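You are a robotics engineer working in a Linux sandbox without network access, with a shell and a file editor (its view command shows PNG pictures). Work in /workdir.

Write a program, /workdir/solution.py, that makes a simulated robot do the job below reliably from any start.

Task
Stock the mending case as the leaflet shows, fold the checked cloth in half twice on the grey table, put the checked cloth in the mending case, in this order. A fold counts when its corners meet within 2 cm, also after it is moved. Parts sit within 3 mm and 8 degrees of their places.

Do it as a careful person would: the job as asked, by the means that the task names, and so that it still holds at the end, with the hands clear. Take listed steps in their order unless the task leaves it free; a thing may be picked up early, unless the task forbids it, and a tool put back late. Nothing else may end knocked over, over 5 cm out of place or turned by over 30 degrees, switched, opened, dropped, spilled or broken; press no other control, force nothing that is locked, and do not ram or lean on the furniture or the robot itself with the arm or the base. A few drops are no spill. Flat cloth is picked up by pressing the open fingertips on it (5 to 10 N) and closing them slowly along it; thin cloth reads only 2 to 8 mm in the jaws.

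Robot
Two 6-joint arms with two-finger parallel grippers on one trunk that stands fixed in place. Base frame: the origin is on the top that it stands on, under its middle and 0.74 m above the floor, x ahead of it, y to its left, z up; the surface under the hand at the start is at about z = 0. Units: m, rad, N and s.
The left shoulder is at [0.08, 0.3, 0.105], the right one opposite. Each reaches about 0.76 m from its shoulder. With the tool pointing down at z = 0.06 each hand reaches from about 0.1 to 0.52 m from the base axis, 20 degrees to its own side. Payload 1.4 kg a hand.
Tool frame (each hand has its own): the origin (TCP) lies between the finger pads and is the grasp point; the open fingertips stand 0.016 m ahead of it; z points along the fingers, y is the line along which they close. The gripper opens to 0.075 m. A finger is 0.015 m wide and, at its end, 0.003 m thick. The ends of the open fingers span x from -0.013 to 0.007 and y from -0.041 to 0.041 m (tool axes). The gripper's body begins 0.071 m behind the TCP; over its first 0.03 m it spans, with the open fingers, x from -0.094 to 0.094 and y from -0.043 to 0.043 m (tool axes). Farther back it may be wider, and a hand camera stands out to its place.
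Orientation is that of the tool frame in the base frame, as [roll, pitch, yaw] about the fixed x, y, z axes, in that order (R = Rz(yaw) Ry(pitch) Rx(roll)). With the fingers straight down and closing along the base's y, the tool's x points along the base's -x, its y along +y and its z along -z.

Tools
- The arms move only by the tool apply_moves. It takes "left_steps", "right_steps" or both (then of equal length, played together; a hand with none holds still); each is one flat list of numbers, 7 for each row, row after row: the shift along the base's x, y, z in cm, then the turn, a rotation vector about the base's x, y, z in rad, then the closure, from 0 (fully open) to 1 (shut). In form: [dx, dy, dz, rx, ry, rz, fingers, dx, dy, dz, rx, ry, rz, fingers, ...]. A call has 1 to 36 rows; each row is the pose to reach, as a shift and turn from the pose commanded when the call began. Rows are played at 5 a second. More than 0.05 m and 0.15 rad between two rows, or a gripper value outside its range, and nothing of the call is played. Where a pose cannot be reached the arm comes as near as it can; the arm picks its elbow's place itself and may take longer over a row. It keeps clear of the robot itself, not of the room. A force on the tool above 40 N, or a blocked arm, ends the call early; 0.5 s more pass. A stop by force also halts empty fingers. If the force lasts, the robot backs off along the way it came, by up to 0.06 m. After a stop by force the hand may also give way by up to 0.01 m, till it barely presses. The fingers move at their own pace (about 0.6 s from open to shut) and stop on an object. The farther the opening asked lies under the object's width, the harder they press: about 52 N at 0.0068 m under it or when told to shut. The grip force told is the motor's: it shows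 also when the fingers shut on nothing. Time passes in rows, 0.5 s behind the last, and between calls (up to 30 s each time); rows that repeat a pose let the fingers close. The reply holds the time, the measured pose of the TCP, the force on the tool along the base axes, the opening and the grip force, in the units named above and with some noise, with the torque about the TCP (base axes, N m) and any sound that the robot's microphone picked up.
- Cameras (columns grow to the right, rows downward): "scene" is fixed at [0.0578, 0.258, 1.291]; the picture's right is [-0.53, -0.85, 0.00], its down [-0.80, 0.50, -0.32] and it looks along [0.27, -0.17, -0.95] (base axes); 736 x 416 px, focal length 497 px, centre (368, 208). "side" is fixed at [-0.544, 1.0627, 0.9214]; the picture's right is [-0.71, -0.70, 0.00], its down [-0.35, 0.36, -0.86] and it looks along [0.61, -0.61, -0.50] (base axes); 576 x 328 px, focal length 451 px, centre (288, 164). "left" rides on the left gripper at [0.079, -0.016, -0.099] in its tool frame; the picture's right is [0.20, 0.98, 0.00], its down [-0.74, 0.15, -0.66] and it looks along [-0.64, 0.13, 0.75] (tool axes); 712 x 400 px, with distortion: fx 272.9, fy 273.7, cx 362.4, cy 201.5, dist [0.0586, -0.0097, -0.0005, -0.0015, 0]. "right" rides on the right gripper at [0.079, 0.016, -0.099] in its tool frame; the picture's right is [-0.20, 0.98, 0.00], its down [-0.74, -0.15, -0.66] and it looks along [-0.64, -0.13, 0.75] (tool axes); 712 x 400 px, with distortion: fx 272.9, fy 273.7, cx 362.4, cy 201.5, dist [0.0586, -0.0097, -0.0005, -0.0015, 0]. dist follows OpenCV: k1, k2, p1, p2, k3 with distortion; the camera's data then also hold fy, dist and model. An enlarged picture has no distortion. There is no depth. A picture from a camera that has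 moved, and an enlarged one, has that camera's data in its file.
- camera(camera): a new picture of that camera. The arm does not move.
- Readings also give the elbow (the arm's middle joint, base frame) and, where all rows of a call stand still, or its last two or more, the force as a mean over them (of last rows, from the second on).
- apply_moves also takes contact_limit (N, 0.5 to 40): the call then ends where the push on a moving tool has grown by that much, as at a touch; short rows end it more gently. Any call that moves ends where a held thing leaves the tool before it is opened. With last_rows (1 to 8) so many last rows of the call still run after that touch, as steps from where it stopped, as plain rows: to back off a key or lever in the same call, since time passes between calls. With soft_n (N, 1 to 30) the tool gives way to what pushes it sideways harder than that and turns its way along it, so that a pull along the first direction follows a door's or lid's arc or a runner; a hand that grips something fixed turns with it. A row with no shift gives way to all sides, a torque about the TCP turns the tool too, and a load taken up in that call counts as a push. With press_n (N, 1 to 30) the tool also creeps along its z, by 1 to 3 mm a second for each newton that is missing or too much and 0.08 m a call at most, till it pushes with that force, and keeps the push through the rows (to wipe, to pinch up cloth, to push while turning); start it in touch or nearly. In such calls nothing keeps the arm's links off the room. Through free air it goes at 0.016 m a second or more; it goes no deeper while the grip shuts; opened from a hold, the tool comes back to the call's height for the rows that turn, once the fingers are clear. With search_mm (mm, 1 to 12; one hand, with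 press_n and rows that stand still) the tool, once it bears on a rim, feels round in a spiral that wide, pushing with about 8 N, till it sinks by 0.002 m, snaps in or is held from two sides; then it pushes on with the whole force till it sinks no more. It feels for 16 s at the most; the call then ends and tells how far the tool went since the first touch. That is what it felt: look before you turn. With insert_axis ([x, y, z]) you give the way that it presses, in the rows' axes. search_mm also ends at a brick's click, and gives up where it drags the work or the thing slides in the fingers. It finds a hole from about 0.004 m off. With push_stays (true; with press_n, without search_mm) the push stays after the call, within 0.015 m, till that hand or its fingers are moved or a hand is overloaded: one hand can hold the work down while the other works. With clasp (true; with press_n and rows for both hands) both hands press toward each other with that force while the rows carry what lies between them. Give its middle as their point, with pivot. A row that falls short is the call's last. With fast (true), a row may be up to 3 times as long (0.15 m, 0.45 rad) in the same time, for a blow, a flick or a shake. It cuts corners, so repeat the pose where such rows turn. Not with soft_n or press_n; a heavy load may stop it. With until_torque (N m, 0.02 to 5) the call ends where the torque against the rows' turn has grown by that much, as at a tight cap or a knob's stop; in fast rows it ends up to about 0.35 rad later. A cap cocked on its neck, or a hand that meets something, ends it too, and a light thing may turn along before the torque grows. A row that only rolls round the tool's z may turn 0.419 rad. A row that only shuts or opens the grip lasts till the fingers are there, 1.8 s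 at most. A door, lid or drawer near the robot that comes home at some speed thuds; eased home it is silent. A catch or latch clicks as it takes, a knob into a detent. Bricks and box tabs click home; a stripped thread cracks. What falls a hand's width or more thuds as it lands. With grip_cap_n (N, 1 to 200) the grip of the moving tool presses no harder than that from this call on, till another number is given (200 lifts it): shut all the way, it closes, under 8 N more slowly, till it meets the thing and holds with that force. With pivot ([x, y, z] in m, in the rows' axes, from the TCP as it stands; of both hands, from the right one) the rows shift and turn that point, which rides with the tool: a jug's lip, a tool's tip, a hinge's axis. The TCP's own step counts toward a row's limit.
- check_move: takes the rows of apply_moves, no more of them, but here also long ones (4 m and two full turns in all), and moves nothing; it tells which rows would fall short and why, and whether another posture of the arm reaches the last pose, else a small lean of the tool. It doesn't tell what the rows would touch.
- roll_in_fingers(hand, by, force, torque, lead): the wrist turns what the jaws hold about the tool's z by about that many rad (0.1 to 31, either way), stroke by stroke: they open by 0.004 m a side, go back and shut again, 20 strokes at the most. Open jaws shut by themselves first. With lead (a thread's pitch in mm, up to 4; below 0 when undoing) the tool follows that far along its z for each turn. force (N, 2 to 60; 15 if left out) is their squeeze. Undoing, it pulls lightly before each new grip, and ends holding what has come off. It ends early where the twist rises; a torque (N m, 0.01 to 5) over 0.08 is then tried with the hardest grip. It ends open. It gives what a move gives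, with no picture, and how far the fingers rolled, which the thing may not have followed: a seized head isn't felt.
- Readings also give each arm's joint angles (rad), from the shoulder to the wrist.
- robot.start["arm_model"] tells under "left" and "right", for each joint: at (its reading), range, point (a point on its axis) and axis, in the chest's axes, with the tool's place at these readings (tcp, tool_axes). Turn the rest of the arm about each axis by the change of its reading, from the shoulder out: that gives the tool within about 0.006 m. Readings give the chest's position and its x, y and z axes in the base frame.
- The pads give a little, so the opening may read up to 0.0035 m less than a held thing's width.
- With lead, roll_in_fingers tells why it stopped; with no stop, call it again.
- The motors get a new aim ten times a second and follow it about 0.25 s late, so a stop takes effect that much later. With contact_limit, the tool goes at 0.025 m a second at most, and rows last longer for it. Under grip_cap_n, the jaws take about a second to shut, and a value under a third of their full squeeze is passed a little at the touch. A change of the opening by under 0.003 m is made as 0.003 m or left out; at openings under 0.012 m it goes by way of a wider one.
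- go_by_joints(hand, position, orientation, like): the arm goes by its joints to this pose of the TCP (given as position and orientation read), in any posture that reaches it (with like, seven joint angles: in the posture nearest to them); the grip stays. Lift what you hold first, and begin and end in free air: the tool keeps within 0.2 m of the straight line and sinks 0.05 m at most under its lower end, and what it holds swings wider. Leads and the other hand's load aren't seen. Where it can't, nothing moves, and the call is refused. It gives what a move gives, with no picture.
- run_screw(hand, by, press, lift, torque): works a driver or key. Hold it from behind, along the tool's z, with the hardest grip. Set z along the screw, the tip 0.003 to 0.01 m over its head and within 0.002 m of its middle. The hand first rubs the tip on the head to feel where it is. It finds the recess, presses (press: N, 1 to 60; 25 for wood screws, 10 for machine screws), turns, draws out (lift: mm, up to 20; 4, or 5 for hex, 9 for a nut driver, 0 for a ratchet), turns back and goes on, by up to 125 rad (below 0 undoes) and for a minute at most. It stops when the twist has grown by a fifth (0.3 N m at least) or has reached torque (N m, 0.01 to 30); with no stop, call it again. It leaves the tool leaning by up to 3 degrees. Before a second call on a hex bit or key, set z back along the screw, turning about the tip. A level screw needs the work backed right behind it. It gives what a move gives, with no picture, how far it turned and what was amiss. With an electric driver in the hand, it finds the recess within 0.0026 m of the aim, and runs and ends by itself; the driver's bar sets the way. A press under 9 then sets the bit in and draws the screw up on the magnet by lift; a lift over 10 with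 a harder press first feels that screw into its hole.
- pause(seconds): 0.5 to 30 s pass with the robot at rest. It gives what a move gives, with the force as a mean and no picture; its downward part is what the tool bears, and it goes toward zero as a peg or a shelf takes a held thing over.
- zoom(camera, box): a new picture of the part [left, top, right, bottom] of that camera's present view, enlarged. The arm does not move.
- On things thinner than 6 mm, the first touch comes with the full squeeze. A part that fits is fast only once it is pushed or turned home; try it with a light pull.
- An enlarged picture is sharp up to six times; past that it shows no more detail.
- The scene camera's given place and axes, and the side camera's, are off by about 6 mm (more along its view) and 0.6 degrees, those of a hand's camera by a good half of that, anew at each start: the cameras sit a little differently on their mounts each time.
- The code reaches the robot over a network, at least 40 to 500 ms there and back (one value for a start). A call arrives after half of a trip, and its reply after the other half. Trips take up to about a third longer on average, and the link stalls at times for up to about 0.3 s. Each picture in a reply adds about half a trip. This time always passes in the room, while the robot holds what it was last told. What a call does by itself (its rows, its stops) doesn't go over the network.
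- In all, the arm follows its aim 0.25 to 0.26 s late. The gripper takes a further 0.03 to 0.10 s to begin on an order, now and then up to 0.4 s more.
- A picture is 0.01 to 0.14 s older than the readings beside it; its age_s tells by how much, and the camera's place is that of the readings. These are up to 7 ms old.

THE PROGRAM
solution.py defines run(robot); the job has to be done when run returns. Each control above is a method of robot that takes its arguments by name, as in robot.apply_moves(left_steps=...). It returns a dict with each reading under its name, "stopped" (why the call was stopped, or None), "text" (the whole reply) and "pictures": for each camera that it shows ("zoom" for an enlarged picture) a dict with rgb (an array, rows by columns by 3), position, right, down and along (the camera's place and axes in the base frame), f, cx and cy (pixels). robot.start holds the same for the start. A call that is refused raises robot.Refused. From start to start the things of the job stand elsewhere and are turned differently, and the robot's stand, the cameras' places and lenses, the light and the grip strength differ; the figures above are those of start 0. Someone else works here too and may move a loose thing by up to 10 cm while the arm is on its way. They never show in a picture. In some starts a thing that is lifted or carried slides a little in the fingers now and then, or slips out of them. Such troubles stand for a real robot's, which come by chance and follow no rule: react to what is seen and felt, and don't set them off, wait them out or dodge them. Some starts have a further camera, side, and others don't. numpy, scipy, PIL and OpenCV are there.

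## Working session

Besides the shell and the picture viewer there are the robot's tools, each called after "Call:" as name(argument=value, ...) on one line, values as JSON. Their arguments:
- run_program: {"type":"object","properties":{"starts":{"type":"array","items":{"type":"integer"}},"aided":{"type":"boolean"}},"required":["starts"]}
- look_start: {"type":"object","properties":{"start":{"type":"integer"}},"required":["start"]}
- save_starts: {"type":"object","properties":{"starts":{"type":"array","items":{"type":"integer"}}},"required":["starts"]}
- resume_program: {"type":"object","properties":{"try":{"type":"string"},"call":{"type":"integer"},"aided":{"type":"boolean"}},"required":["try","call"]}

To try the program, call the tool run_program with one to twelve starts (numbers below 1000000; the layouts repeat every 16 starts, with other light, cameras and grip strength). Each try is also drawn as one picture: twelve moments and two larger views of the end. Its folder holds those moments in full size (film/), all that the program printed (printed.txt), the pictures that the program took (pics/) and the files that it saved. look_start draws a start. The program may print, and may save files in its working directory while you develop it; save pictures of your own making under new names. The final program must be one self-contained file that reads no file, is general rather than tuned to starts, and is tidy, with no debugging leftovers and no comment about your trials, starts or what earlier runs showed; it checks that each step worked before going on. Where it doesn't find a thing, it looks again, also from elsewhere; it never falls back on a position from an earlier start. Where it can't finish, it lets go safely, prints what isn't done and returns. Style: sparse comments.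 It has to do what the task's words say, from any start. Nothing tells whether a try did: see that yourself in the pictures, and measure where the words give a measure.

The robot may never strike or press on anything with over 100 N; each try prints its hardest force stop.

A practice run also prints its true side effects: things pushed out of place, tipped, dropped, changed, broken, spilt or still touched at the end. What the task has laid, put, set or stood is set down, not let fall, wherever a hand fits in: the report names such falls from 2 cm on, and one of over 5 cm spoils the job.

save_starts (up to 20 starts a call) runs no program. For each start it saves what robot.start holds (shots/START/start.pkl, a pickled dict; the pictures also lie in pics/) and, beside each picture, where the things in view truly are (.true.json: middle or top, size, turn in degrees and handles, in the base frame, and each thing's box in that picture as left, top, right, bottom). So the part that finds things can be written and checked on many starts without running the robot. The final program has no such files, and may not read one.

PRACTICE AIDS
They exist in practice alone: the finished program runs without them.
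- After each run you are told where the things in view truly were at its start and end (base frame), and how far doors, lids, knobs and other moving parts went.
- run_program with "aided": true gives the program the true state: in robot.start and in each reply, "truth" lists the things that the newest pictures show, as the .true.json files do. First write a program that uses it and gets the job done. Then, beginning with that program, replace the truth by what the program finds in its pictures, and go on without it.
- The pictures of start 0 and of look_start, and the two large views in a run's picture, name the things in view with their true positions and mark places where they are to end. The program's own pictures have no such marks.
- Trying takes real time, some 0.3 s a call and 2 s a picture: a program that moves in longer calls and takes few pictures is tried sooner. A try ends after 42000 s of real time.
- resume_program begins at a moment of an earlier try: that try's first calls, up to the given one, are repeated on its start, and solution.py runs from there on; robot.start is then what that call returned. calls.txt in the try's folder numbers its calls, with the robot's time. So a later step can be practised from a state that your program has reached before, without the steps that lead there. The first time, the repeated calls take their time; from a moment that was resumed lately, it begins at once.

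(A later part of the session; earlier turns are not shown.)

```bash
cd /workdir && cat src/7_cloth.py
```

```text
# -------------------------------------------------------- seeing the cloth

CLOTH, LAYER = .333, .00105
CHECK = CLOTH / 20


def cloth_evidence(views, points, doubt=.2, favour=1):
    """Above zero where the views show blue at the points, below zero where they show none. Near views count more."""
    points, evidence = points + 2 * LAYER * Z, np.zeros(points.shape[:-1])
    for view in views:
        pixels, weight = view.project(points), view.eye[2] / ((points - view.eye) ** 2).sum(-1)
        evidence += weight ** favour * (lookup(view.blueness, pixels) - doubt) * view.shows(pixels)
    return evidence


class Sheet:
    """The rectangle round the cloth, and the share of it that the cloth fills."""

    def __init__(self, frame, size, filled=1.):
        self.frame, self.size, self.filled = frame, np.array(size), filled
    def __repr__(self): return f'sheet {np.round(place(self.frame)[:2] * 1000)} {heading(self.frame[:3, 0]):.2f} {np.round(self.size * 1000)} {self.filled:.2f}'  #D

    def folds(self, play=.04, filled=.78):
        """How often the cloth is folded in half; None if its outline fits no such folds."""
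        halved = self.size < .75 * CLOTH
        return halved.sum() if self.filled > filled and (abs(self.size - CLOTH / (1 + halved)) < play).all() else None

    def points(self, spare=0.):
        return apply(self.frame, grid(*[np.linspace(-half, half, 12) for half in self.size / 2 + spare], [0]))

    def edges(self):
        """For each edge: a frame in its middle with x inward, and the cloth's length and width from there."""
        return [(self.frame @ pose(0 * Z, rot(i * PI / 2 * Z)) @ pose(-self.size[i % 2] / 2 * X), *np.roll(self.size, i))
                for i in range(4)]

    def corners(self):
        return [edge @ pose(-width / 2 * Y) for edge, _, width in self.edges()]

    def facing(self, direction):
        """The same rectangle with its x axis as near to the direction as can be, and across it if it is a strip."""
        edge, *size = max(self.edges(), key=lambda each: (each[1] < .75 * each[2], each[0][:3, 0] @ direction))
        return Sheet(pose(place(self.frame), edge), size, self.filled)

    def arc(self, drift, turn):
        """Closely spaced motions that drift and turn the cloth evenly; the drift turns along with the cloth."""
        middle = place(self.frame)
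        shares = np.pad(np.linspace(0, 1, int((norm(drift) + .11 * abs(turn)) / .011) + 2), 2, 'edge')
        chords = (shares * np.sinc(shares * turn / 2 / PI))[:, None] * (rot(np.outer(shares * turn / 2, Z)) @ drift)
        return pose(middle + chords, rot(np.outer(shares * turn, Z))) @ pose(-middle)

    def tows(self, drift, turn):
        """Spots by which to tow the cloth so that friction turns it as asked, each with the drift that fits it.

        A long stretch of cloth that is pushed ahead of the spot would pleat.
        """
        middle = place(self.frame)
        rests, spots = (self.points(spare) - middle for spare in (-.01, -.035))
        drifts = drift + grid(span(.24, .01), span(.24, .01), [0])
        drags = unit(drifts[:, None] + turn * np.cross(Z, rests))
        force, moment = drags.mean(1), np.cross(rests, drags)[..., 2:].mean(1)
        off_line = abs(force @ np.cross(Z, spots).T - moment) / (norm(force)[:, None] + 1e-6)
        lead = unit(force) @ spots.T
        pushed = (unit(force) @ rests.T).max(1, keepdims=True) - lead
        misfit = norm(drifts - drift)[:, None] + 5 * off_line + .2 * abs(lead - .04) + 2 * np.maximum(pushed - .13, 0)
        return zip(misfit.min(0), middle + spots, drifts[misfit.argmin(0)])


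def find_sheet(views, room, direction):
    def patch_areas(mask):
        _, labels, stats, _ = cv2.connectedComponentsWithStats(mask)
        return mask * stats[labels, cv2.CC_STAT_AREA] * step ** 2

    step = .0015
    along_x, along_y = span(TABLE_HALF[0], step), span(TABLE_HALF[1], step)
    points = room.grounded(apply(room.table, grid(along_x, along_y, [0]))).reshape(len(along_x), -1, 3)
    blue = (cloth_evidence(views, points, favour=3) > 0).astype(np.uint8)
    blue[blue > 0] = body_distance(points[blue > 0] + .01 * Z) > .01
    blue = cv2.morphologyEx(blue, cv2.MORPH_OPEN, np.ones((3, 3)))
    blue[patch_areas(blue) < .0001] = 0
    areas = patch_areas(cv2.morphologyEx(blue, cv2.MORPH_CLOSE, cv2.getStructuringElement(cv2.MORPH_ELLIPSE, (31, 31))))
    if areas.max() < .004:
        return None
    middle, size, degrees = cv2.minAreaRect(points[areas == areas.max(), :2].astype(np.float32))
    return Sheet(planar(np.array([*middle, np.radians(degrees)])), size, areas.max() / np.prod(size)).facing(direction)


def find_corner(views, guess, along, across, reach=.03):
    """The corner near the guess from which the cloth extends along and across; None if there is none."""
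    for outside, inside, step, turns in ((reach + .02, reach + .04, .002, span(.24, .06)), (.032, .06, .0008, span(.15, .025))):
        steps = np.arange(-outside, inside, step)
        fits = []
        for turn in turns:
            axes = np.array([along, across]) @ rot(turn * Z).T
            evidence = cloth_evidence(views, guess + grid(steps, steps) @ axes, .08).reshape(len(steps), -1) * step ** 2
            sums = evidence[::-1, ::-1].cumsum(0).cumsum(1)[::-1, ::-1]
            offset = steps[[*np.unravel_index(sums.argmax(), sums.shape)]] - step / 2
            fits.append((sums.max() - evidence.clip(0).sum(), (evidence > 0).sum() * step ** 2, offset, axes))
        _, area, offset, (along, across) = max(fits, key=lambda fit: fit[0])
        if area < .0004 or offset.min() < .006 - outside:
            return None
        guess = guess + offset @ [along, across]
    return guess


def edge_turn(views, corner, across):
    """How far the edge that runs from the corner is turned from this direction; the cloth lies to its right."""
    steps, reach = span(.04, .001), np.arange(.01, .125, .003)
    evidence = cloth_evidence(views, corner + grid(steps, reach) @ [np.cross(across, Z), across], .08).reshape(len(steps), -1)
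    lines = grid(span(.004, .001), span(.25, .01))
    rows = np.round((lines @ [np.ones(len(reach)), reach] - steps[0]) / .001).astype(int)
    beyond = evidence[::-1].cumsum(0)[::-1][rows, np.arange(len(reach))].sum(1)
    return -lines[(beyond - abs(lines[:, 1])).argmax(), 1]


def stripe_phase(view, spot, along):
    """The phase at the spot of the stripes that cross this direction, as a unit complex number; 0 if none show."""
    offsets = grid(span(.046, .002), span(.022, .002))
    pixels = view.project(spot + offsets @ [along, np.cross(Z, along)])
    weights = np.exp(-norm(offsets / [.018, .009]) ** 2 / 2) * view.shows(pixels) + 1e-9
    shades = lookup(view.tints[1] - view.tints[0], pixels)
    turns, scales = grid(np.arange(-.8, .41, .04), np.arange(.8, 1.3, .04)).T
    waves = np.exp(1j * PI / CHECK * offsets @ (scales * [np.cos(turns), np.sin(turns)]))
    fits = weights * (shades - np.average(shades, weights=weights)) @ waves / weights.sum()
    best = fits[abs(fits).argmax()]
    return best / abs(best) if abs(best) > .04 else 0


# ----------------------------------------------------------------- folding

PEAK_FORCE, PIN_FORCE = 18, 3.5
T = {}  #D


def squeeze(rig, poses, opening, shut=.001, cap=200):
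    """Shut the fingers slowly while the hands take the poses given for each opening."""
    openings = np.r_[np.linspace(opening, .012, 10)[1:], np.full(8, shut)]
    for _ in range(4):
        try:
            return rig.play({arm: ([posed(max(each, .01)) for each in openings], openings)
                             for arm, posed in poses.items()}, grip_cap_n=cap)
        except Stopped as stop:
            # Cloth that gives way between the fingers is reported as a lost hold.
            if 'left the tool' not in str(stop):
                raise
            openings = openings[openings <= max(shut, *(arm.gap for arm in poses))]


class Fold:
    """Both hands pinch up the far end of the cloth and bring it onto the other end."""

    def __init__(self, rig, sheet):
        self.rig, self.arms = rig, rig.arms
        edge, _, width = min(sheet.edges(), key=lambda each: each[0][0, 0])
        self.onward = edge[:3, 0]
        self.corners = {arm: place(edge) - width / 2 * self.inward(arm) for arm in self.arms}
        self.insets, self.splays = dict(zip(self.arms, self.INSETS)), dict(zip(self.arms, self.SPLAYS))
        self.lags = dict.fromkeys(self.arms, 0.)

    def inward(self, arm):
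        return np.cross(Z, self.onward) * (1 if arm is self.rig.left else -1)

    def tool(self, arm, onward, height, tilt=0., opening=0.):
        """The pose with the rear fingertip at this place from the hand's corner; a tilt points the fingers back."""
        turn = rot(tilt * np.cross(Z, self.onward))
        matrix = turn @ hand_down(heading(self.inward(arm)), self.splays[arm])
        point = self.insets[arm] * self.inward(arm) + onward * self.onward + (height + .006 * abs(matrix[2, 0])) * Z
        return pose(self.corners[arm], rot(-self.lags[arm] * Z)) @ at_tip(point + opening / 2 * turn @ self.onward, matrix)

    def go(self, *stops, arms=None, step=.012, opening=None):
        self.rig.carry({arm: [self.tool(arm, *stop) for stop in stops] for arm in arms or self.arms}, step, opening)

    def overview(self):
        return self.rig.look(np.vstack([corner + grid([-.1, .1], [-.1, .1], [0]) for corner in self.corners.values()]))

    def see_corners(self, arms, toward, reach=.03):
        overview = self.overview()
        for arm in arms:
            corner = find_corner([arm.look(), overview], self.corners[arm], toward * self.onward, self.inward(arm), reach)
            dev_corner(arm, corner)  #D
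            if corner is None:
                raise Trouble('a corner of the cloth is not where it should be')
            self.corners[arm] = corner

    def spacing(self):
        return norm(self.corners[self.rig.left] - self.corners[self.rig.right])

    def shift_corners(self, onward):
        self.corners = {arm: corner + onward * self.onward for arm, corner in self.corners.items()}

    def square_up(self, middle, onward):
        spacing, self.onward = self.spacing() + self.STRETCH, onward
        self.corners = {arm: middle - spacing / 2 * self.inward(arm) for arm in self.arms}

    def within_reach(self):
        """Splay the hands as far as they need to reach their corners; returns whether that is enough."""
        for arm in self.arms:
            while not arm.reaches(np.array([self.tool(arm, self.FARTHEST, height) for height in (-.01, .02)]), .08).all():
                self.splays[arm] += .04
                if self.splays[arm] > .82:
                    return False
        return True

    def take_up(self):
        arms = self.arms
        self.rig.take_places({arm: shifted(self.tool(arm, .05, .05), -.07 * (self.LAYERS - 1) * self.inward(arm))
                              for arm in arms}, .04)
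        for attempt in range(4):
            self.pinch(arms, attempt)
            dev('GAP', *[arm.gap * 1000 for arm in self.arms])  #D
            arms = self.missed()
            if not arms:
                return
        raise Trouble('the fingers did not catch the cloth')

    def missed(self):
        return [arm for arm in self.arms if arm.gap < 1.2 * LAYER]

    def pinch(self, arms, attempt):
        """Gather the edge between one fingertip on the cloth and one that sweeps in from beside it."""
        depths = dict(zip(self.arms, np.add(self.DEPTHS, .002 * attempt)))
        opening = max(depths.values()) + .008

        def tool(arm, height, gap):
            if self.LAYERS == 1:
                return self.tool(arm, depths[arm] - opening, height, -.03, gap)
            return self.tool(arm, depths[arm], height, -.0022 / max(gap, .025), -gap)

        def pressed(arm, gap):
            return arm.pressing(shifted(tool(arm, 0, gap), self.LEAD * self.onward), self.FORCE, self.PUSH * self.onward)

        for arm in arms:
            arm.set_opening(opening)
        self.rig.carry({arm: [tool(arm, .04, opening)] for arm in arms})
        self.see_corners(arms, 1)
        self.within_reach()
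        for arm in arms:
            arm.settle(tool(arm, .002 + .005 * self.LAYERS, opening))
        self.rig.play({arm: ([arm.pressing(tool(arm, 0, opening), self.FORCE * share) for share in (0, .3, .6, 1, 1)], None)
                       for arm in arms})
        dev_now(self.rig, 'pressed'); dev_look(arms)  #D
        self.rig.play({arm: ([pressed(arm, opening)], None) for arm in arms})
        dev_now(self.rig, 'loaded')  #D
        squeeze(self.rig, {arm: partial(pressed, arm) for arm in arms}, opening)
        dev_now(self.rig, 'shut'); dev_look(arms)  #D
        self.rig.carry({arm: [shifted(arm.tool, height * Z) for height in (0, .012)] for arm in arms}, .006)

    def settle(self, *stop):
        for arm in self.arms:
            arm.settle(self.tool(arm, *stop), .008)

    def pin_and_open(self, onward, toward, opening, arms):
        """Hold the cloth down with one finger while the other one opens, a little higher, onward or back."""
        openings = np.r_[0, 0, np.linspace(0, opening, 7)]
        forces = np.minimum(2 * np.arange(9), PIN_FORCE)
        self.rig.play({arm: ([arm.pressing(self.tool(arm, onward + min(toward, 0) * gap, 0, -.07 * toward, gap), force)
                              for gap, force in zip(openings, forces)], openings) for arm in arms})
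        self.rig.carry({arm: [shifted(arm.tool, height * Z) for height in (.006, .05)] for arm in arms}, .008)
        dev_now(self.rig, 'open')  #D

    def stroke(self, onward, toward, length):
        self.go(*[(onward - .012, .05, -.08 * toward)] * 3, opening=0)
        self.go((onward - .012, .014, -.08 * toward), (onward, .008, -.08 * toward), step=.008)
        self.pin_and_open(onward, toward, length, self.arms)

    def leave(self):
        self.rig.carry({arm: [shifted(arm.goal, .02 * Z), shifted(arm.goal, .05 * Z - .06 * self.inward(arm))] for arm in self.arms})
        [arm.look() for arm in self.arms]  #D


class FirstFold(Fold):
    """The cloth is lifted and laid down turned over, so that the crease left by the pinch ends up lying flat."""
    LAYERS, INSETS, DEPTHS, SPLAYS, STRETCH = 1, (.021, .021), (.032, .032), (.15, .15), .011
    FORCE, LEAD, PUSH, FARTHEST = 9, 0, 0, -.016
    SHORT, SKEW, ALONG = .015, .019, .009

    def aim_at_other_end(self):
        """Take the corners of the lying end as the goal, as far as the spacing of the held ones allows."""
        (left, right), spacing = self.arms, self.spacing()
        self.see_corners(self.arms, 1, .05)
        dev_held(self.arms); dev_now(self.rig, 'aimed')  #D
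        self.corners[right] = self.corners[right] + self.SKEW * self.onward
        across = unit(self.corners[right] - self.corners[left])
        middle = (self.corners[left] + self.corners[right]) / 2 + self.ALONG * across
        self.onward = np.cross(across, Z)
< truncated lines 287-444 >
..., .05, .2, -.02), step=.006)
        dev_now(self.rig, 'open'); dev_step(self)  #D
        left, right = self.arms
        self.insets = {left: .022, right: .042}
        self.stroke(onward - .02, 1, .066)
        dev_step(self)  #D
        self.leave()
        self.see_corners([right], -1)
        right.stand_aside(self.corners[right] + grid(span(.12, .04), span(.12, .04), [0]))
        self.arms, self.corners[left], self.insets[left], self.splays[left] = [left], self.corners[right], 0, .1
        self.lags[left] = -PI / 4
        left.travel(self.tool(left, -.07, .05))
        self.stroke(-.058, 1, .072)


TOW_PATH = [(.11, -.015), (.07, -.01), (.035, -.005), (0, 0), (-.055, .018), (-.102, -.008), (-.106, -.055), (-.086, -.095)]


def astride(corner, lean, inward, height, gap):
    """The pose over a corner with the inner fingertip at this place and the outer one a little lower."""
    turn = rot(-.003 / max(gap + .003, .024) * Y)
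    return corner @ at_tip([inward, 0, height] - gap / 2 * turn @ X, turn @ hand_down(-PI / 2, lean))


class Folder:
    """Folds the cloth and lays it in the case."""

    def __init__(self, rig):
        self.rig, self.room, self.failures = rig, rig.room, 0
        self.sheet = self.peak = self.depth = None
        self.beside = max(self.tray[1, 3] + .15, .55 * self.tray[1, 3] + .08) * Y

    @property
    def tray(self):
        return self.room.case @ pose(TRAY_MIDDLE, rot(PI / 2 * Z))

    def survey(self):
        """See all of the cloth, with a hand camera too where the scene camera's sight is blocked or too slanting."""
        rig = self.rig
        unseen = area = self.sheet.points(.04) if self.sheet else self.room.free_spots(.05)
        direction, views = self.sheet.frame[:3, 0] if self.sheet else X, []
        for attempt in range(6):
            if attempt < 2:
                rig.stand_aside(area)
                views = [rig.look(area + .3 * (area - area.mean(0)))]
            else:
                views += rig.look_closer(unseen)
            self.sheet = find_sheet(views, self.room, direction)
            unseen = area = self.sheet.points(.015) if self.sheet else self.room.free_spots(.05)
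            if self.sheet:
                steepness = unit(place(rig.scene.frame) - area.mean(0))[2]
                slanting = attempt < 3 and self.sheet.folds() != 0 and steepness < .85
                unseen = area[cloth_evidence(views[1:] if slanting else views, area) == 0]
                if len(unseen) <= .02 * attempt * len(area):
                    dev_cloth(self.sheet)  #D
                    return self.sheet
        raise Trouble('the cloth was not found')

    def slides(self, goal, turn):
        """Fingertip spots, drift and turn of slides toward the goal, best first. An open cloth needs both hands."""
        rig, sheet, middle = self.rig, self.sheet, place(self.sheet.frame)
        long = sheet.size > .75 * CLOTH
        across = Y if long.all() else sheet.frame[:3, long.argmax()] * np.sign(sheet.frame[1, long.argmax()])
        choices = []
        for part, detour in product(turn * np.array([1, .75, .5, 0]), np.outer([0, .014, .04], abs(turn) * (X + .6 * Y))):
            drift = rot(-part / 2 * Z) @ (goal + detour - middle) / np.sinc(part / 2 / PI)
            left_over = .12 * abs(turn - part) + .5 * norm(detour)
            if long.any():
                lead = .06 * unit(drift)[0] * long.all()
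                choices += [(left_over + abs(ahead - lead) / 2, dict(zip(rig.arms, middle + ahead * X + np.outer([.12, -.12], across))),
                             drift, part) for ahead in span(.06 if long.all() else .03, .03)]
            if not long.all():
                choices += [(left_over + misfit + .01 * norm(spot - place(arm.root)), {arm: spot}, fitting, part)
                            for misfit, spot, fitting in sheet.tows(drift, part) for arm in rig.arms]
        return [choice[1:] for choice in sorted(choices, key=lambda choice: choice[0])]

    def plan_slides(self, goal, turn):
        """The cloth's motions and the hands' ways for the slides that there is room for."""
        def room_round(points):
            return np.minimum(self.room.distance(points), body_distance(points)).min()

        def ways_for(arm, points, turns):
            for twist in (0, .5, -.5, 1, -1):
                yaws = heading(arm.outward(points.mean(0))) + turns - turns.mean() + twist
                way = np.array(arm.leaning(at_tip(points, hand_down(yaws))))
                if arm.clearance(shifted(way, (.01 + points[0, 2]) * Z), 0, alone=True).min() > .012:
                    yield way

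        def apart(ways):
            joints = [backward(arm.root, way) for arm, way in zip(self.rig.arms, ways)]
            return min(self.rig.left.apart(*joints).min(), .04) if ways[1:] else .04

        area, offered = self.sheet.points(-.008) + .012 * Z, []
        for spots, drift, part in self.slides(goal, turn):
            if offered.count(set(spots)) == (2 if self.sheet.folds() else 5):
                continue
            motions = self.sheet.arc(drift, part)
            tracks = {arm: self.room.grounded(apply(motions, [spot])[:, 0]) for arm, spot in spots.items()}
            if any(abs(norm(flat(track - place(arm.root))) - .39).max() > .2 for arm, track in tracks.items()):
                continue
            if room_round(apply(motions, area)) < min(room_round(area) - .005, .005):
                continue
            ways = max(product(*(ways_for(arm, track, heading(motions[:, :3, 0])) for arm, track in tracks.items())),
                       key=apart, default=None)
            if ways and apart(ways) > .02:
                offered.append(set(spots))
                yield motions, dict(zip(spots, ways))

    def slide(self, goal, turn):
        """Slide the cloth along an arc under the fingertips."""
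        rig = self.rig
        for motions, ways in self.plan_slides(goal, turn):
            with suppress(Trouble):
                for arm in rig.arms:
                    if arm not in ways:
                        arm.stand_aside(apply(motions[::4], self.sheet.points(.05)).reshape(-1, 3))
                rig.take_places({arm: arm.raised(way[0], .05) for arm, way in ways.items()}, 0)
                if rig.allows({arm: [*way, arm.raised(way[-1], .06)] for arm, way in ways.items()}):
                    break
        else:
            raise Trouble('there is no room to slide the cloth')
        rig.carry({arm: [shifted(way[0], .01 * Z)] for arm, way in ways.items()})
        try:
            rig.play({arm: ([arm.pressing(tool, min(2 * row, 3)) for row, tool in enumerate(way)], None)
                      for arm, way in ways.items()})
        finally:
            distances = sum(norm(flat(tip(way[:-3]) - tip(arm.tool))) for arm, way in ways.items())
            self.sheet.frame = motions[distances.argmin()] @ self.sheet.frame
        between = np.mean([place(arm.root) for arm in ways], 0)
        for arm in sorted(ways, key=lambda arm: -arm.tool[0, 3]):
            away = .13 * (place(arm.root) - between)
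            rig.carry({arm: [shifted(ways[arm][-1], lift) for lift in (.014 * Z, .05 * Z + away)]})
        dev('slide', goal, turn, *[arm.side for arm in ways], *[tip(w[[0, -1]])[:, :2].round(2).ravel() for w in ways.values()], 'expect', self.sheet)  #D
        self.survey()

    def arrange(self, goal, yaw, play=.016):
        for attempt in range(7):
            turn = rotvec(pose(goal, rot(yaw * Z)) @ inverse(self.sheet.frame))[2]
            if max(.13 * abs(turn), norm(place(self.sheet.frame) - goal)) < play + .003 * attempt:
                return
            self.slide(goal, turn)
        raise Trouble('the cloth does not slide')

    def fold(self, kind):
        if kind is FirstFold:
            self.sheet = self.sheet.facing(X)
            self.arrange(self.beside + [.3, .16, 0], 0)
        else:
            # Where the case is near, the strip lies aslant, so that the right hand reaches it and lands clear of the case.
            slant = np.clip(4 * self.beside[1] + .2, 0, .22)
            self.arrange(np.array([.28 - .18 * slant, min(self.beside[1] + .14, .135), 0]), slant - PI / 2)
        fold = kind(self.rig, self.sheet)
        if not fold.within_reach():
            raise Trouble('the cloth is out of reach')
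        dev('splays', *fold.splays.values()); save_state(self, self.rig, f'ready{kind.LAYERS}')  #D
        self.sheet = fold.make(self.beside)
        self.survey()

    def fold_twice(self):
        folds = self.survey().folds()
        while folds != 2:
            if folds is None:
                raise Trouble('the cloth does not lie flat and square')
            self.fold((FirstFold, SecondFold)[folds])
            if self.sheet.folds() != folds + 1:
                raise Trouble('a fold did not come out right')
            save_state(self, self.rig, f'fold{folds + 1}')  #D
            folds += 1

    def pinch_peak(self, arm):
        """Take hold of the corner where both folds meet. Returns its frame, with x along the diagonal."""
        peak = min(self.sheet.corners(), key=lambda corner: norm(place(corner) - self.peak)) @ pose(0 * Z, rot(PI / 4 * Z))
        peak[:3, 3], opening = self.room.grounded(place(peak)), .053 + .004 * self.failures
        leans = np.arange(0, .9, .02)
        tools = astride(peak, leans, .045, .025, opening)
        lean = leans[(arm.reaches(tools, .08) + np.minimum(arm.clearance(tools, opening), .015)).argmax()]
        arm.set_opening(opening)
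        arm.travel(*arm.leaning([astride(peak, lean, .045, .05, opening)]))
        spots = grid(np.arange(-.02, .06, .001), span(.03, .001), [.003])
        covered = spots[cloth_evidence([arm.look()], apply(peak, spots)) > 0, 0]
        if len(covered) < 100 or covered[12] < -.015:
            raise Trouble('the folded cloth is not where it was seen')
        self.depth = depth = covered[12] + opening - .021
        dev('NOTE peak depth', depth * 1000)  #D
        arm.settle(astride(peak, lean, depth, .025, opening))
        arm.look()  #D
        arm.follow([arm.pressing(astride(peak, lean, depth, height, opening), share * PEAK_FORCE)
                    for height, share in ((.014, 0), (.008, 0), (.004, .3), (.004, .7), (.004, 1), (.004, 1))])
        squeeze(self.rig, {arm: lambda gap: arm.pressing(
            astride(peak, lean, depth + min(opening - gap, .01), .004, gap), PEAK_FORCE)}, opening, 0, 25)
        arm.look(); dev_cloth('shut')  #D
        with suppress(Stopped):
            self.rig.carry({arm: [shifted(arm.tool, height * Z) for height in (0, .035)]})
        dev('GAP', arm.gap * 1000); arm.look(); dev_cloth('lifted')  #D
        if arm.gap < .7 * LAYER:
            raise Trouble('the fingers did not catch the folded cloth')
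        return peak

    def watch_case(self):
        follow_case(self.rig, [self.sheet.points(.02) + WALL_TOP * Z])

    def tow(self, peak, stop, height):
        """Tow the cloth by its peak to the stop, unless that lies behind. Returns the peak's new frame."""
        if unit(flat(stop - place(peak))) @ peak[:3, 0] > .5 or norm(stop - place(peak)) < .005:
            return peak
        way = []
        for spot in np.linspace(flat(place(peak)) + stop * Z, stop, int(norm(stop - place(peak)) / .011) + 2)[1:]:
            peak = pose(spot, rot(heading(apply(peak, .15 * X) - spot) * Z))
            way.append(peak @ at_tip([self.depth - .007, 0, height], hand_down(-PI / 2)))
        try:
            self.rig.carry({self.rig.right: way})
        finally:
            self.peak = tip(self.rig.right.tool)
        self.sheet.frame = peak @ pose(CLOTH / 8 ** .5 * X, rot(-PI / 4 * Z))
        return peak

    def draw_in(self):
        """Tow the cloth over the side wall of the case, and swing it round so that it ends square to the tray."""
        rig, arm = self.rig, self.rig.right
        rig.left.stand_aside(grid(np.linspace(.1, .55, 8), np.linspace(-.4, .2, 12), [0]))
        peak = self.pinch_peak(arm)
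        for stop in TOW_PATH + TOW_PATH[-1:]:
            before = self.tray
            self.watch_case()
            pushes_wall = place(inverse(before) @ self.tray)[0] < -.012
            dev('NOTE pushed', place(inverse(before) @ self.tray)[0] * 1000, pushes_wall)  #D
            peak = self.tow(peak, apply(self.tray, [*stop, 0]), .083 if pushes_wall else .043)
        laid = shifted(arm.goal, apply(self.tray, [.002, .012, .013]) - flat(place(self.tray)) - tip(arm.goal) * Z)
        rig.carry({arm: [laid if arm.clearance([laid], .03)[0] > 0 else shifted(laid, .018 * Z)]})
        arm.look(); dev_cloth('laid'); dev('GAP', arm.gap * 1000, 'room', arm.clearance([laid], .03))  #D
        arm.follow([shifted(arm.goal, gap / 4 * Z) for gap in (.012, .02, .03)], [.012, .02, .03])
        arm.withdraw()

    def overhang(self):
        self.watch_case()
        square = Sheet(inverse(self.tray) @ self.sheet.frame, [CLOTH / 2] * 2)
        dev('NOTE overhang', (abs(square.points()[:, :2]).max() - (CASE_SIDE - WALL)) * 1000)  #D
        return abs(square.points()[:, :2]).max() - (CASE_SIDE - WALL)

    def stow(self):
        if self.failures:
            self.survey()
        if self.peak is None:
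            self.rig.stand_aside(self.room.case_area())
            self.watch_case()
            self.arrange(flat(apply(self.tray, [.275, .02, 0])), heading(-self.tray[:3, 0]), .025)
            self.peak = apply(self.sheet.frame, CLOTH / 4 * (X + Y))
            save_state(self, self.rig, 'slid')  #D
        if self.overhang() > .09:
            self.draw_in()
            self.survey()
        for _ in range(4):
            if self.overhang() < .004:
                return
            askew = heading((inverse(self.tray) @ self.sheet.frame)[:3, 0])
            self.slide(flat(place(self.tray)), PI / 4 - (askew + PI / 4) % (PI / 2))
        if self.overhang() > .01:
            raise Trouble('the cloth does not lie inside the case')

    def recover(self):
        """Lower what the hands hold, open them and lift them clear."""
        for arm in self.rig.arms:
            arm.retake_aim()
        holding = [arm for arm in self.rig.arms if arm.opening < .002 and arm.gap > .7 * LAYER]
        if holding:
            with suppress(*SETBACKS):
                self.rig.carry({arm: [shifted(arm.goal, min(.02 - tip(arm.goal)[2], 0) * Z)] for arm in holding})
        for arm in self.rig.arms:
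            if arm in holding or tip(arm.tool)[2] < .04:
                with suppress(*SETBACKS):
                    arm.set_opening(max(arm.gap, .03))
                    arm.withdraw()

    def persist(self, step):
        for self.failures in range(5):
            try:
                return step()
            except SETBACKS as trouble:
                dev('TROUBLE', trouble, [(x.name, x.lineno) for x in traceback.extract_tb(trouble.__traceback__)])  #D
                reason = trouble
                self.recover()
        raise reason
```

```bash
cd /workdir && cat src/8_run.py; cat build.py
```

```text
# ----------------------------------------------------------------- the job

def run(robot):
    rig = Rig(robot)
    ahead, faults = ['stock the case', 'fold the cloth twice', 'put the cloth in the case'], []
    try:
        learn_room(rig)
        faults += Stocker(rig).stock_all()
        ahead.pop(0)
        folder = Folder(rig)
        save_state(folder, rig, 'stocked')  #D
        for step in (folder.fold_twice, folder.stow):
            folder.persist(step)
            ahead.pop(0)
        if folder.sheet.folds(.025, .85) != 2:
            faults.append('the corners of the folded cloth may not meet within 2 cm')
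    except SETBACKS as trouble:
        faults.append(f'{", ".join(ahead)} ({trouble})')
    dev('END', faults)  #D
    print('Not done: ' + '; '.join(faults) if faults else 'Done.')
"""build.py final | build.py [main.py [state.pkl]]"""
import glob,sys,re,base64,zlib
src=''.join(open(f).read() for f in sorted(glob.glob('/workdir/src/[0-9]*.py')))
if sys.argv[1:]==['final']:
    src=''.join(l for l in src.splitlines(True) if not l.rstrip().endswith('#D'))
else:
    src+=open('/workdir/src/dev_hooks.py').read()
    for f in sys.argv[1:]:
        if f.endswith('.pkl'): src+=f"\nimport base64,zlib\nSTATE=zlib.decompress(base64.b64decode({base64.b64encode(zlib.compress(open(f,'rb').read()))!r}))\n"
        else: src+='\n'+open(f).read()
compile(src,'solution.py','exec')
open('/workdir/solution.py','w').write(src); print(src.count('\n'),'lines')
```

```bash
cd /workdir && sed -n 283,458p src/7_cloth.py
```

```text
        self.corners[right] = self.corners[right] + self.SKEW * self.onward
        across = unit(self.corners[right] - self.corners[left])
        middle = (self.corners[left] + self.corners[right]) / 2 + self.ALONG * across
        self.onward = np.cross(across, Z)
        self.corners = {left: middle - spacing / 2 * across, right: middle + spacing / 2 * across}
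        self.within_reach()

    def make(self, beside):
        self.take_up()
        self.go((.02, .08, .1), (.02, .16, .4))
        self.square_up(beside + [.47, .19, 0], -X)
        self.go((.01, .27, .8), (.01, .34, 1.1), (.01, .34, 1.1))
        self.rig.call('pause', seconds=4)
        dev_now(self.rig, 'hanging')  #D
        self.splays = dict(zip(self.arms, self.SPLAYS))
        self.go((.02, .322, 1.05), (.075, .29, .8), (.2, .16, .3))
        dev_now(self.rig, 'trailing'); dev_look(self.arms)  #D
        self.shift_corners(.045)
        self.go((.115, .12, .1), (.06, .06))
        short = self.SHORT
        self.aim_at_other_end()
        arc = [(short + back, height) for back, height in ((.028, .06), (.011, .032), (.009, .03))]
        self.go(arc[0], arc[1], arc[1])
        self.aim_at_other_end()
        self.go(arc[2], (short + .002, .012))
        self.settle(short, .007)
        dev_now(self.rig, 'down'); dev_look(self.arms)  #D
        gaps = np.array([.008, .02, .035, .05, .05])
        self.rig.play({arm: ([self.tool(arm, short - .85 * gap, .008, 0, gap) for gap in gaps], gaps) for arm in self.arms})
        dev_now(self.rig, 'wide'); dev_look(self.arms)  #D
        self.go((short - .044, .04, 0, .05), step=.008)
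        dev_now(self.rig, 'open'); dev_look(self.arms)  #D
        self.go(*[(short - .007, .04)] * 2, opening=0)
        self.settle(short - .007, .022)
        self.rig.play({arm: ([arm.pressing(self.tool(arm, short - .014 + height / 3, height), force) for height, force in
                              ((.016, 0), (.012, 1), (.008, 2), (.004, 3), (.002, 4), (.002, 4), (.002, 0), (.01, 0))], None) for arm in self.arms})
        dev_now(self.rig, 'flat')  #D
        self.leave()
        return Sheet(pose(np.mean([*self.corners.values()], 0) - CLOTH / 4 * X), [CLOTH / 2, CLOTH])


class SecondFold(Fold):
    """The far end is turned over onto the near one. The right hand has the corners, the left one the first fold."""
    LAYERS, INSETS, DEPTHS, SPLAYS, STRETCH = 2, (.028, .032), (.03, .0285), (.6, .55), 0
    FORCE, LEAD, PUSH, FARTHEST = 14, .005, 2, 0
    TILT, LANDING = .35, -.027
    SPREAD = .012
    PEEK, LIFT = (.03, .035), (.03, .08)
    HIGH = (-.17, .12, .1), (-.17, .17, .2)
    DOWN = (-.185, .115, .3), (-.15, .112, TILT), (-.11, .095, TILT), (-.085, .075, TILT)
    NEAR = (-.085, .05, TILT), (-.069, .035, TILT)

    def see_corners(self, arms, toward, reach=.03):
        """The raised first fold looks nearer to the other corner than it is."""
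        super().see_corners(arms, toward, reach)
        left, right = self.arms
        if left in arms:
            width = (self.corners[left] - self.corners[right]) @ self.inward(right)
            dev('NOTE width', width * 1000)  #D
            if abs(width - CLOTH / 2) > .04:
                raise Trouble('the folded cloth has not the width that it should have')
            self.corners[left] = self.corners[left] + (np.clip(width + .0165, .1645, .17) - width) * self.inward(right)

    def pinch(self, arms, attempt):
        """The pinch draws the hands together, and the slack between them would make a lengthwise pleat."""
        super().pinch(arms, attempt)
        left = self.rig.left
        if left in arms:
            self.corners[left] = self.corners[left] - self.SPREAD * self.inward(left)

    def missed(self):
        """The right hand has also missed where the lower layer stays behind on the table."""
        right = self.rig.right
        self.go(*[self.PEEK] * 2)
        behind = tip(right.tool) + grid(span(.006, .002) - .026, span(.03, .002)) @ [self.onward, self.inward(right)]
        covered = (cloth_evidence([right.look()], self.rig.room.grounded(behind)) > 0).mean()
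        dev('NOTE behind', covered); dev_now(self.rig, 'checked'); dev_look(self.arms)  #D
        empty = super().missed()
        arms = [arm for arm in self.arms if arm in empty or arm is right and covered > .12]
        if arms:
            self.go((.026, .014), (.026, .006))
            self.pin_and_open(.03, -1, .042, arms)
        return arms

    def track_lying_end(self, reach, lag):
        """Follow the lying end, which the pull drags along and turns. The left hand lags by this share of the turn."""
        left, right = self.arms
        views = [self.overview(), right.look()]
        corner = find_corner(views, self.corners[right], -self.onward, self.inward(right), reach)
        dev_corner(right, corner)  #D
        if corner is not None:
            turn = edge_turn(views, corner, self.inward(right))
            across = rot((1 - lag) * turn * Z) @ (self.corners[left] - self.corners[right])
            self.corners, self.onward = {left: corner + across, right: corner}, rot(turn * Z) @ self.onward
            self.lags[left] += lag * turn
            dev('NOTE heading', heading(-self.onward))  #D

    def shortfall(self, sign):
        """How much less cloth than usual lies beyond the right fingers, as the stripes behind them tell."""
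        right = self.rig.right
        spot = flat(tip(right.tool)) - .055 * self.onward - .008 * self.inward(right) + .016 * Z
        expected = 6 * (2.5 * LAYER - right.gap)
        phase = sign * stripe_phase(right.look(), spot, -self.onward) / np.exp(1j * PI * expected / CHECK)
        return expected + np.angle(phase + 1e-9) * CHECK / PI

    def pull_to_end(self):
        """Pull level, so that the new fold rolls on, and return where to land.

        An upper half that tows the lower one is lifted off it.
        """
        right, onward, usual, towed, shortfalls = self.rig.right, -.058, self.LANDING, 0, []
        for _ in range(7):
            self.settle(onward, .021, self.TILT)
            before = self.corners[right]
            self.track_lying_end(.03, lag=1)
            if not shortfalls:
                second_stripe = self.corners[right] - .02 * self.onward + .025 * self.inward(right)
                sign = -np.sign(stripe_phase(right.look(), second_stripe + 2 * LAYER * Z, -self.onward).real)
            shortfalls.append(self.shortfall(sign))
            landing = usual + .82 * np.median(shortfalls[-3:])
            moved = (self.corners[right] - before) @ self.onward
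            onward, towed = onward - moved, towed + moved
            dev('NOTE roll', onward * 1000, moved * 1000, 'landing', landing * 1000, shortfalls[-1] * 820); dev_now(self.rig, 'pull')  #D
            if onward > landing - .006:
                break
            onward = min(onward + .02, landing - .003)
            if towed > .011:
                self.go((-.058, .075, self.TILT), (-.048, .055, self.TILT), (min(onward, -.036), .033, self.TILT))
                usual, towed = self.LANDING - .003, 0
        return landing

    def make(self, beside):
        self.take_up()
        self.go(self.LIFT)
        held = np.mean([*self.corners.values()], 0)
        middle = held + (.28 - held[0]) / self.onward[0] * self.onward
        self.square_up(middle + max(beside[1] + .13 - middle[1], 0) * Y, self.onward)
        dev('NOTE aside', (beside[1] + .13 - middle[1]) * 1000, heading(-self.onward))  #D
        self.splays = dict(zip(self.arms, (.68, .44)))
        dev_now(self.rig, 'lift'); dev_look(self.arms)  #D
        self.go(*self.HIGH)
        dev_now(self.rig, 'high'); dev_look(self.arms)  #D
        self.go(*self.DOWN)
        dev_now(self.rig, 'low'); dev_look(self.arms)  #D
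        self.shift_corners(.04)
        self.track_lying_end(.05, lag=0)
        self.insets[self.rig.left] -= .002
        dev_held(self.arms)  #D
        self.go(*self.NEAR)
        landing = self.pull_to_end()
        self.settle(landing, .01, self.TILT)
        dev_now(self.rig, 'down'); dev_step(self)  #D
        self.stroke_open(landing)
        self.leave()
        return Sheet(pose(self.corners[self.rig.right] + CLOTH / 4 * (X + Y)), [CLOTH / 2, CLOTH / 2])

    def stroke_open(self, onward):
        """Let go of the pinched ridge, which now lies folded back, and stroke it flat."""
        gaps = np.array([.008, .014, .02, .02])
        self.rig.play({arm: ([self.tool(arm, onward + gap / 2, .01, self.TILT, -gap) for gap in gaps], gaps) for arm in self.arms})
        dev_now(self.rig, 'wide')  #D
        self.go((onward + .022, .02, self.TILT, -.02), (onward + .035, .05, .2, -.02), step=.006)
        dev_now(self.rig, 'open'); dev_step(self)  #D
        left, right = self.arms
        self.insets = {left: .022, right: .042}
        self.stroke(onward - .02, 1, .066)
        dev_step(self)  #D
        self.leave()
        self.see_corners([right], -1)
        right.stand_aside(self.corners[right] + grid(span(.12, .04), span(.12, .04), [0]))
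        self.arms, self.corners[left], self.insets[left], self.splays[left] = [left], self.corners[right], 0, .1
        self.lags[left] = -PI / 4
        left.travel(self.tool(left, -.07, .05))
        self.stroke(-.058, 1, .072)
```

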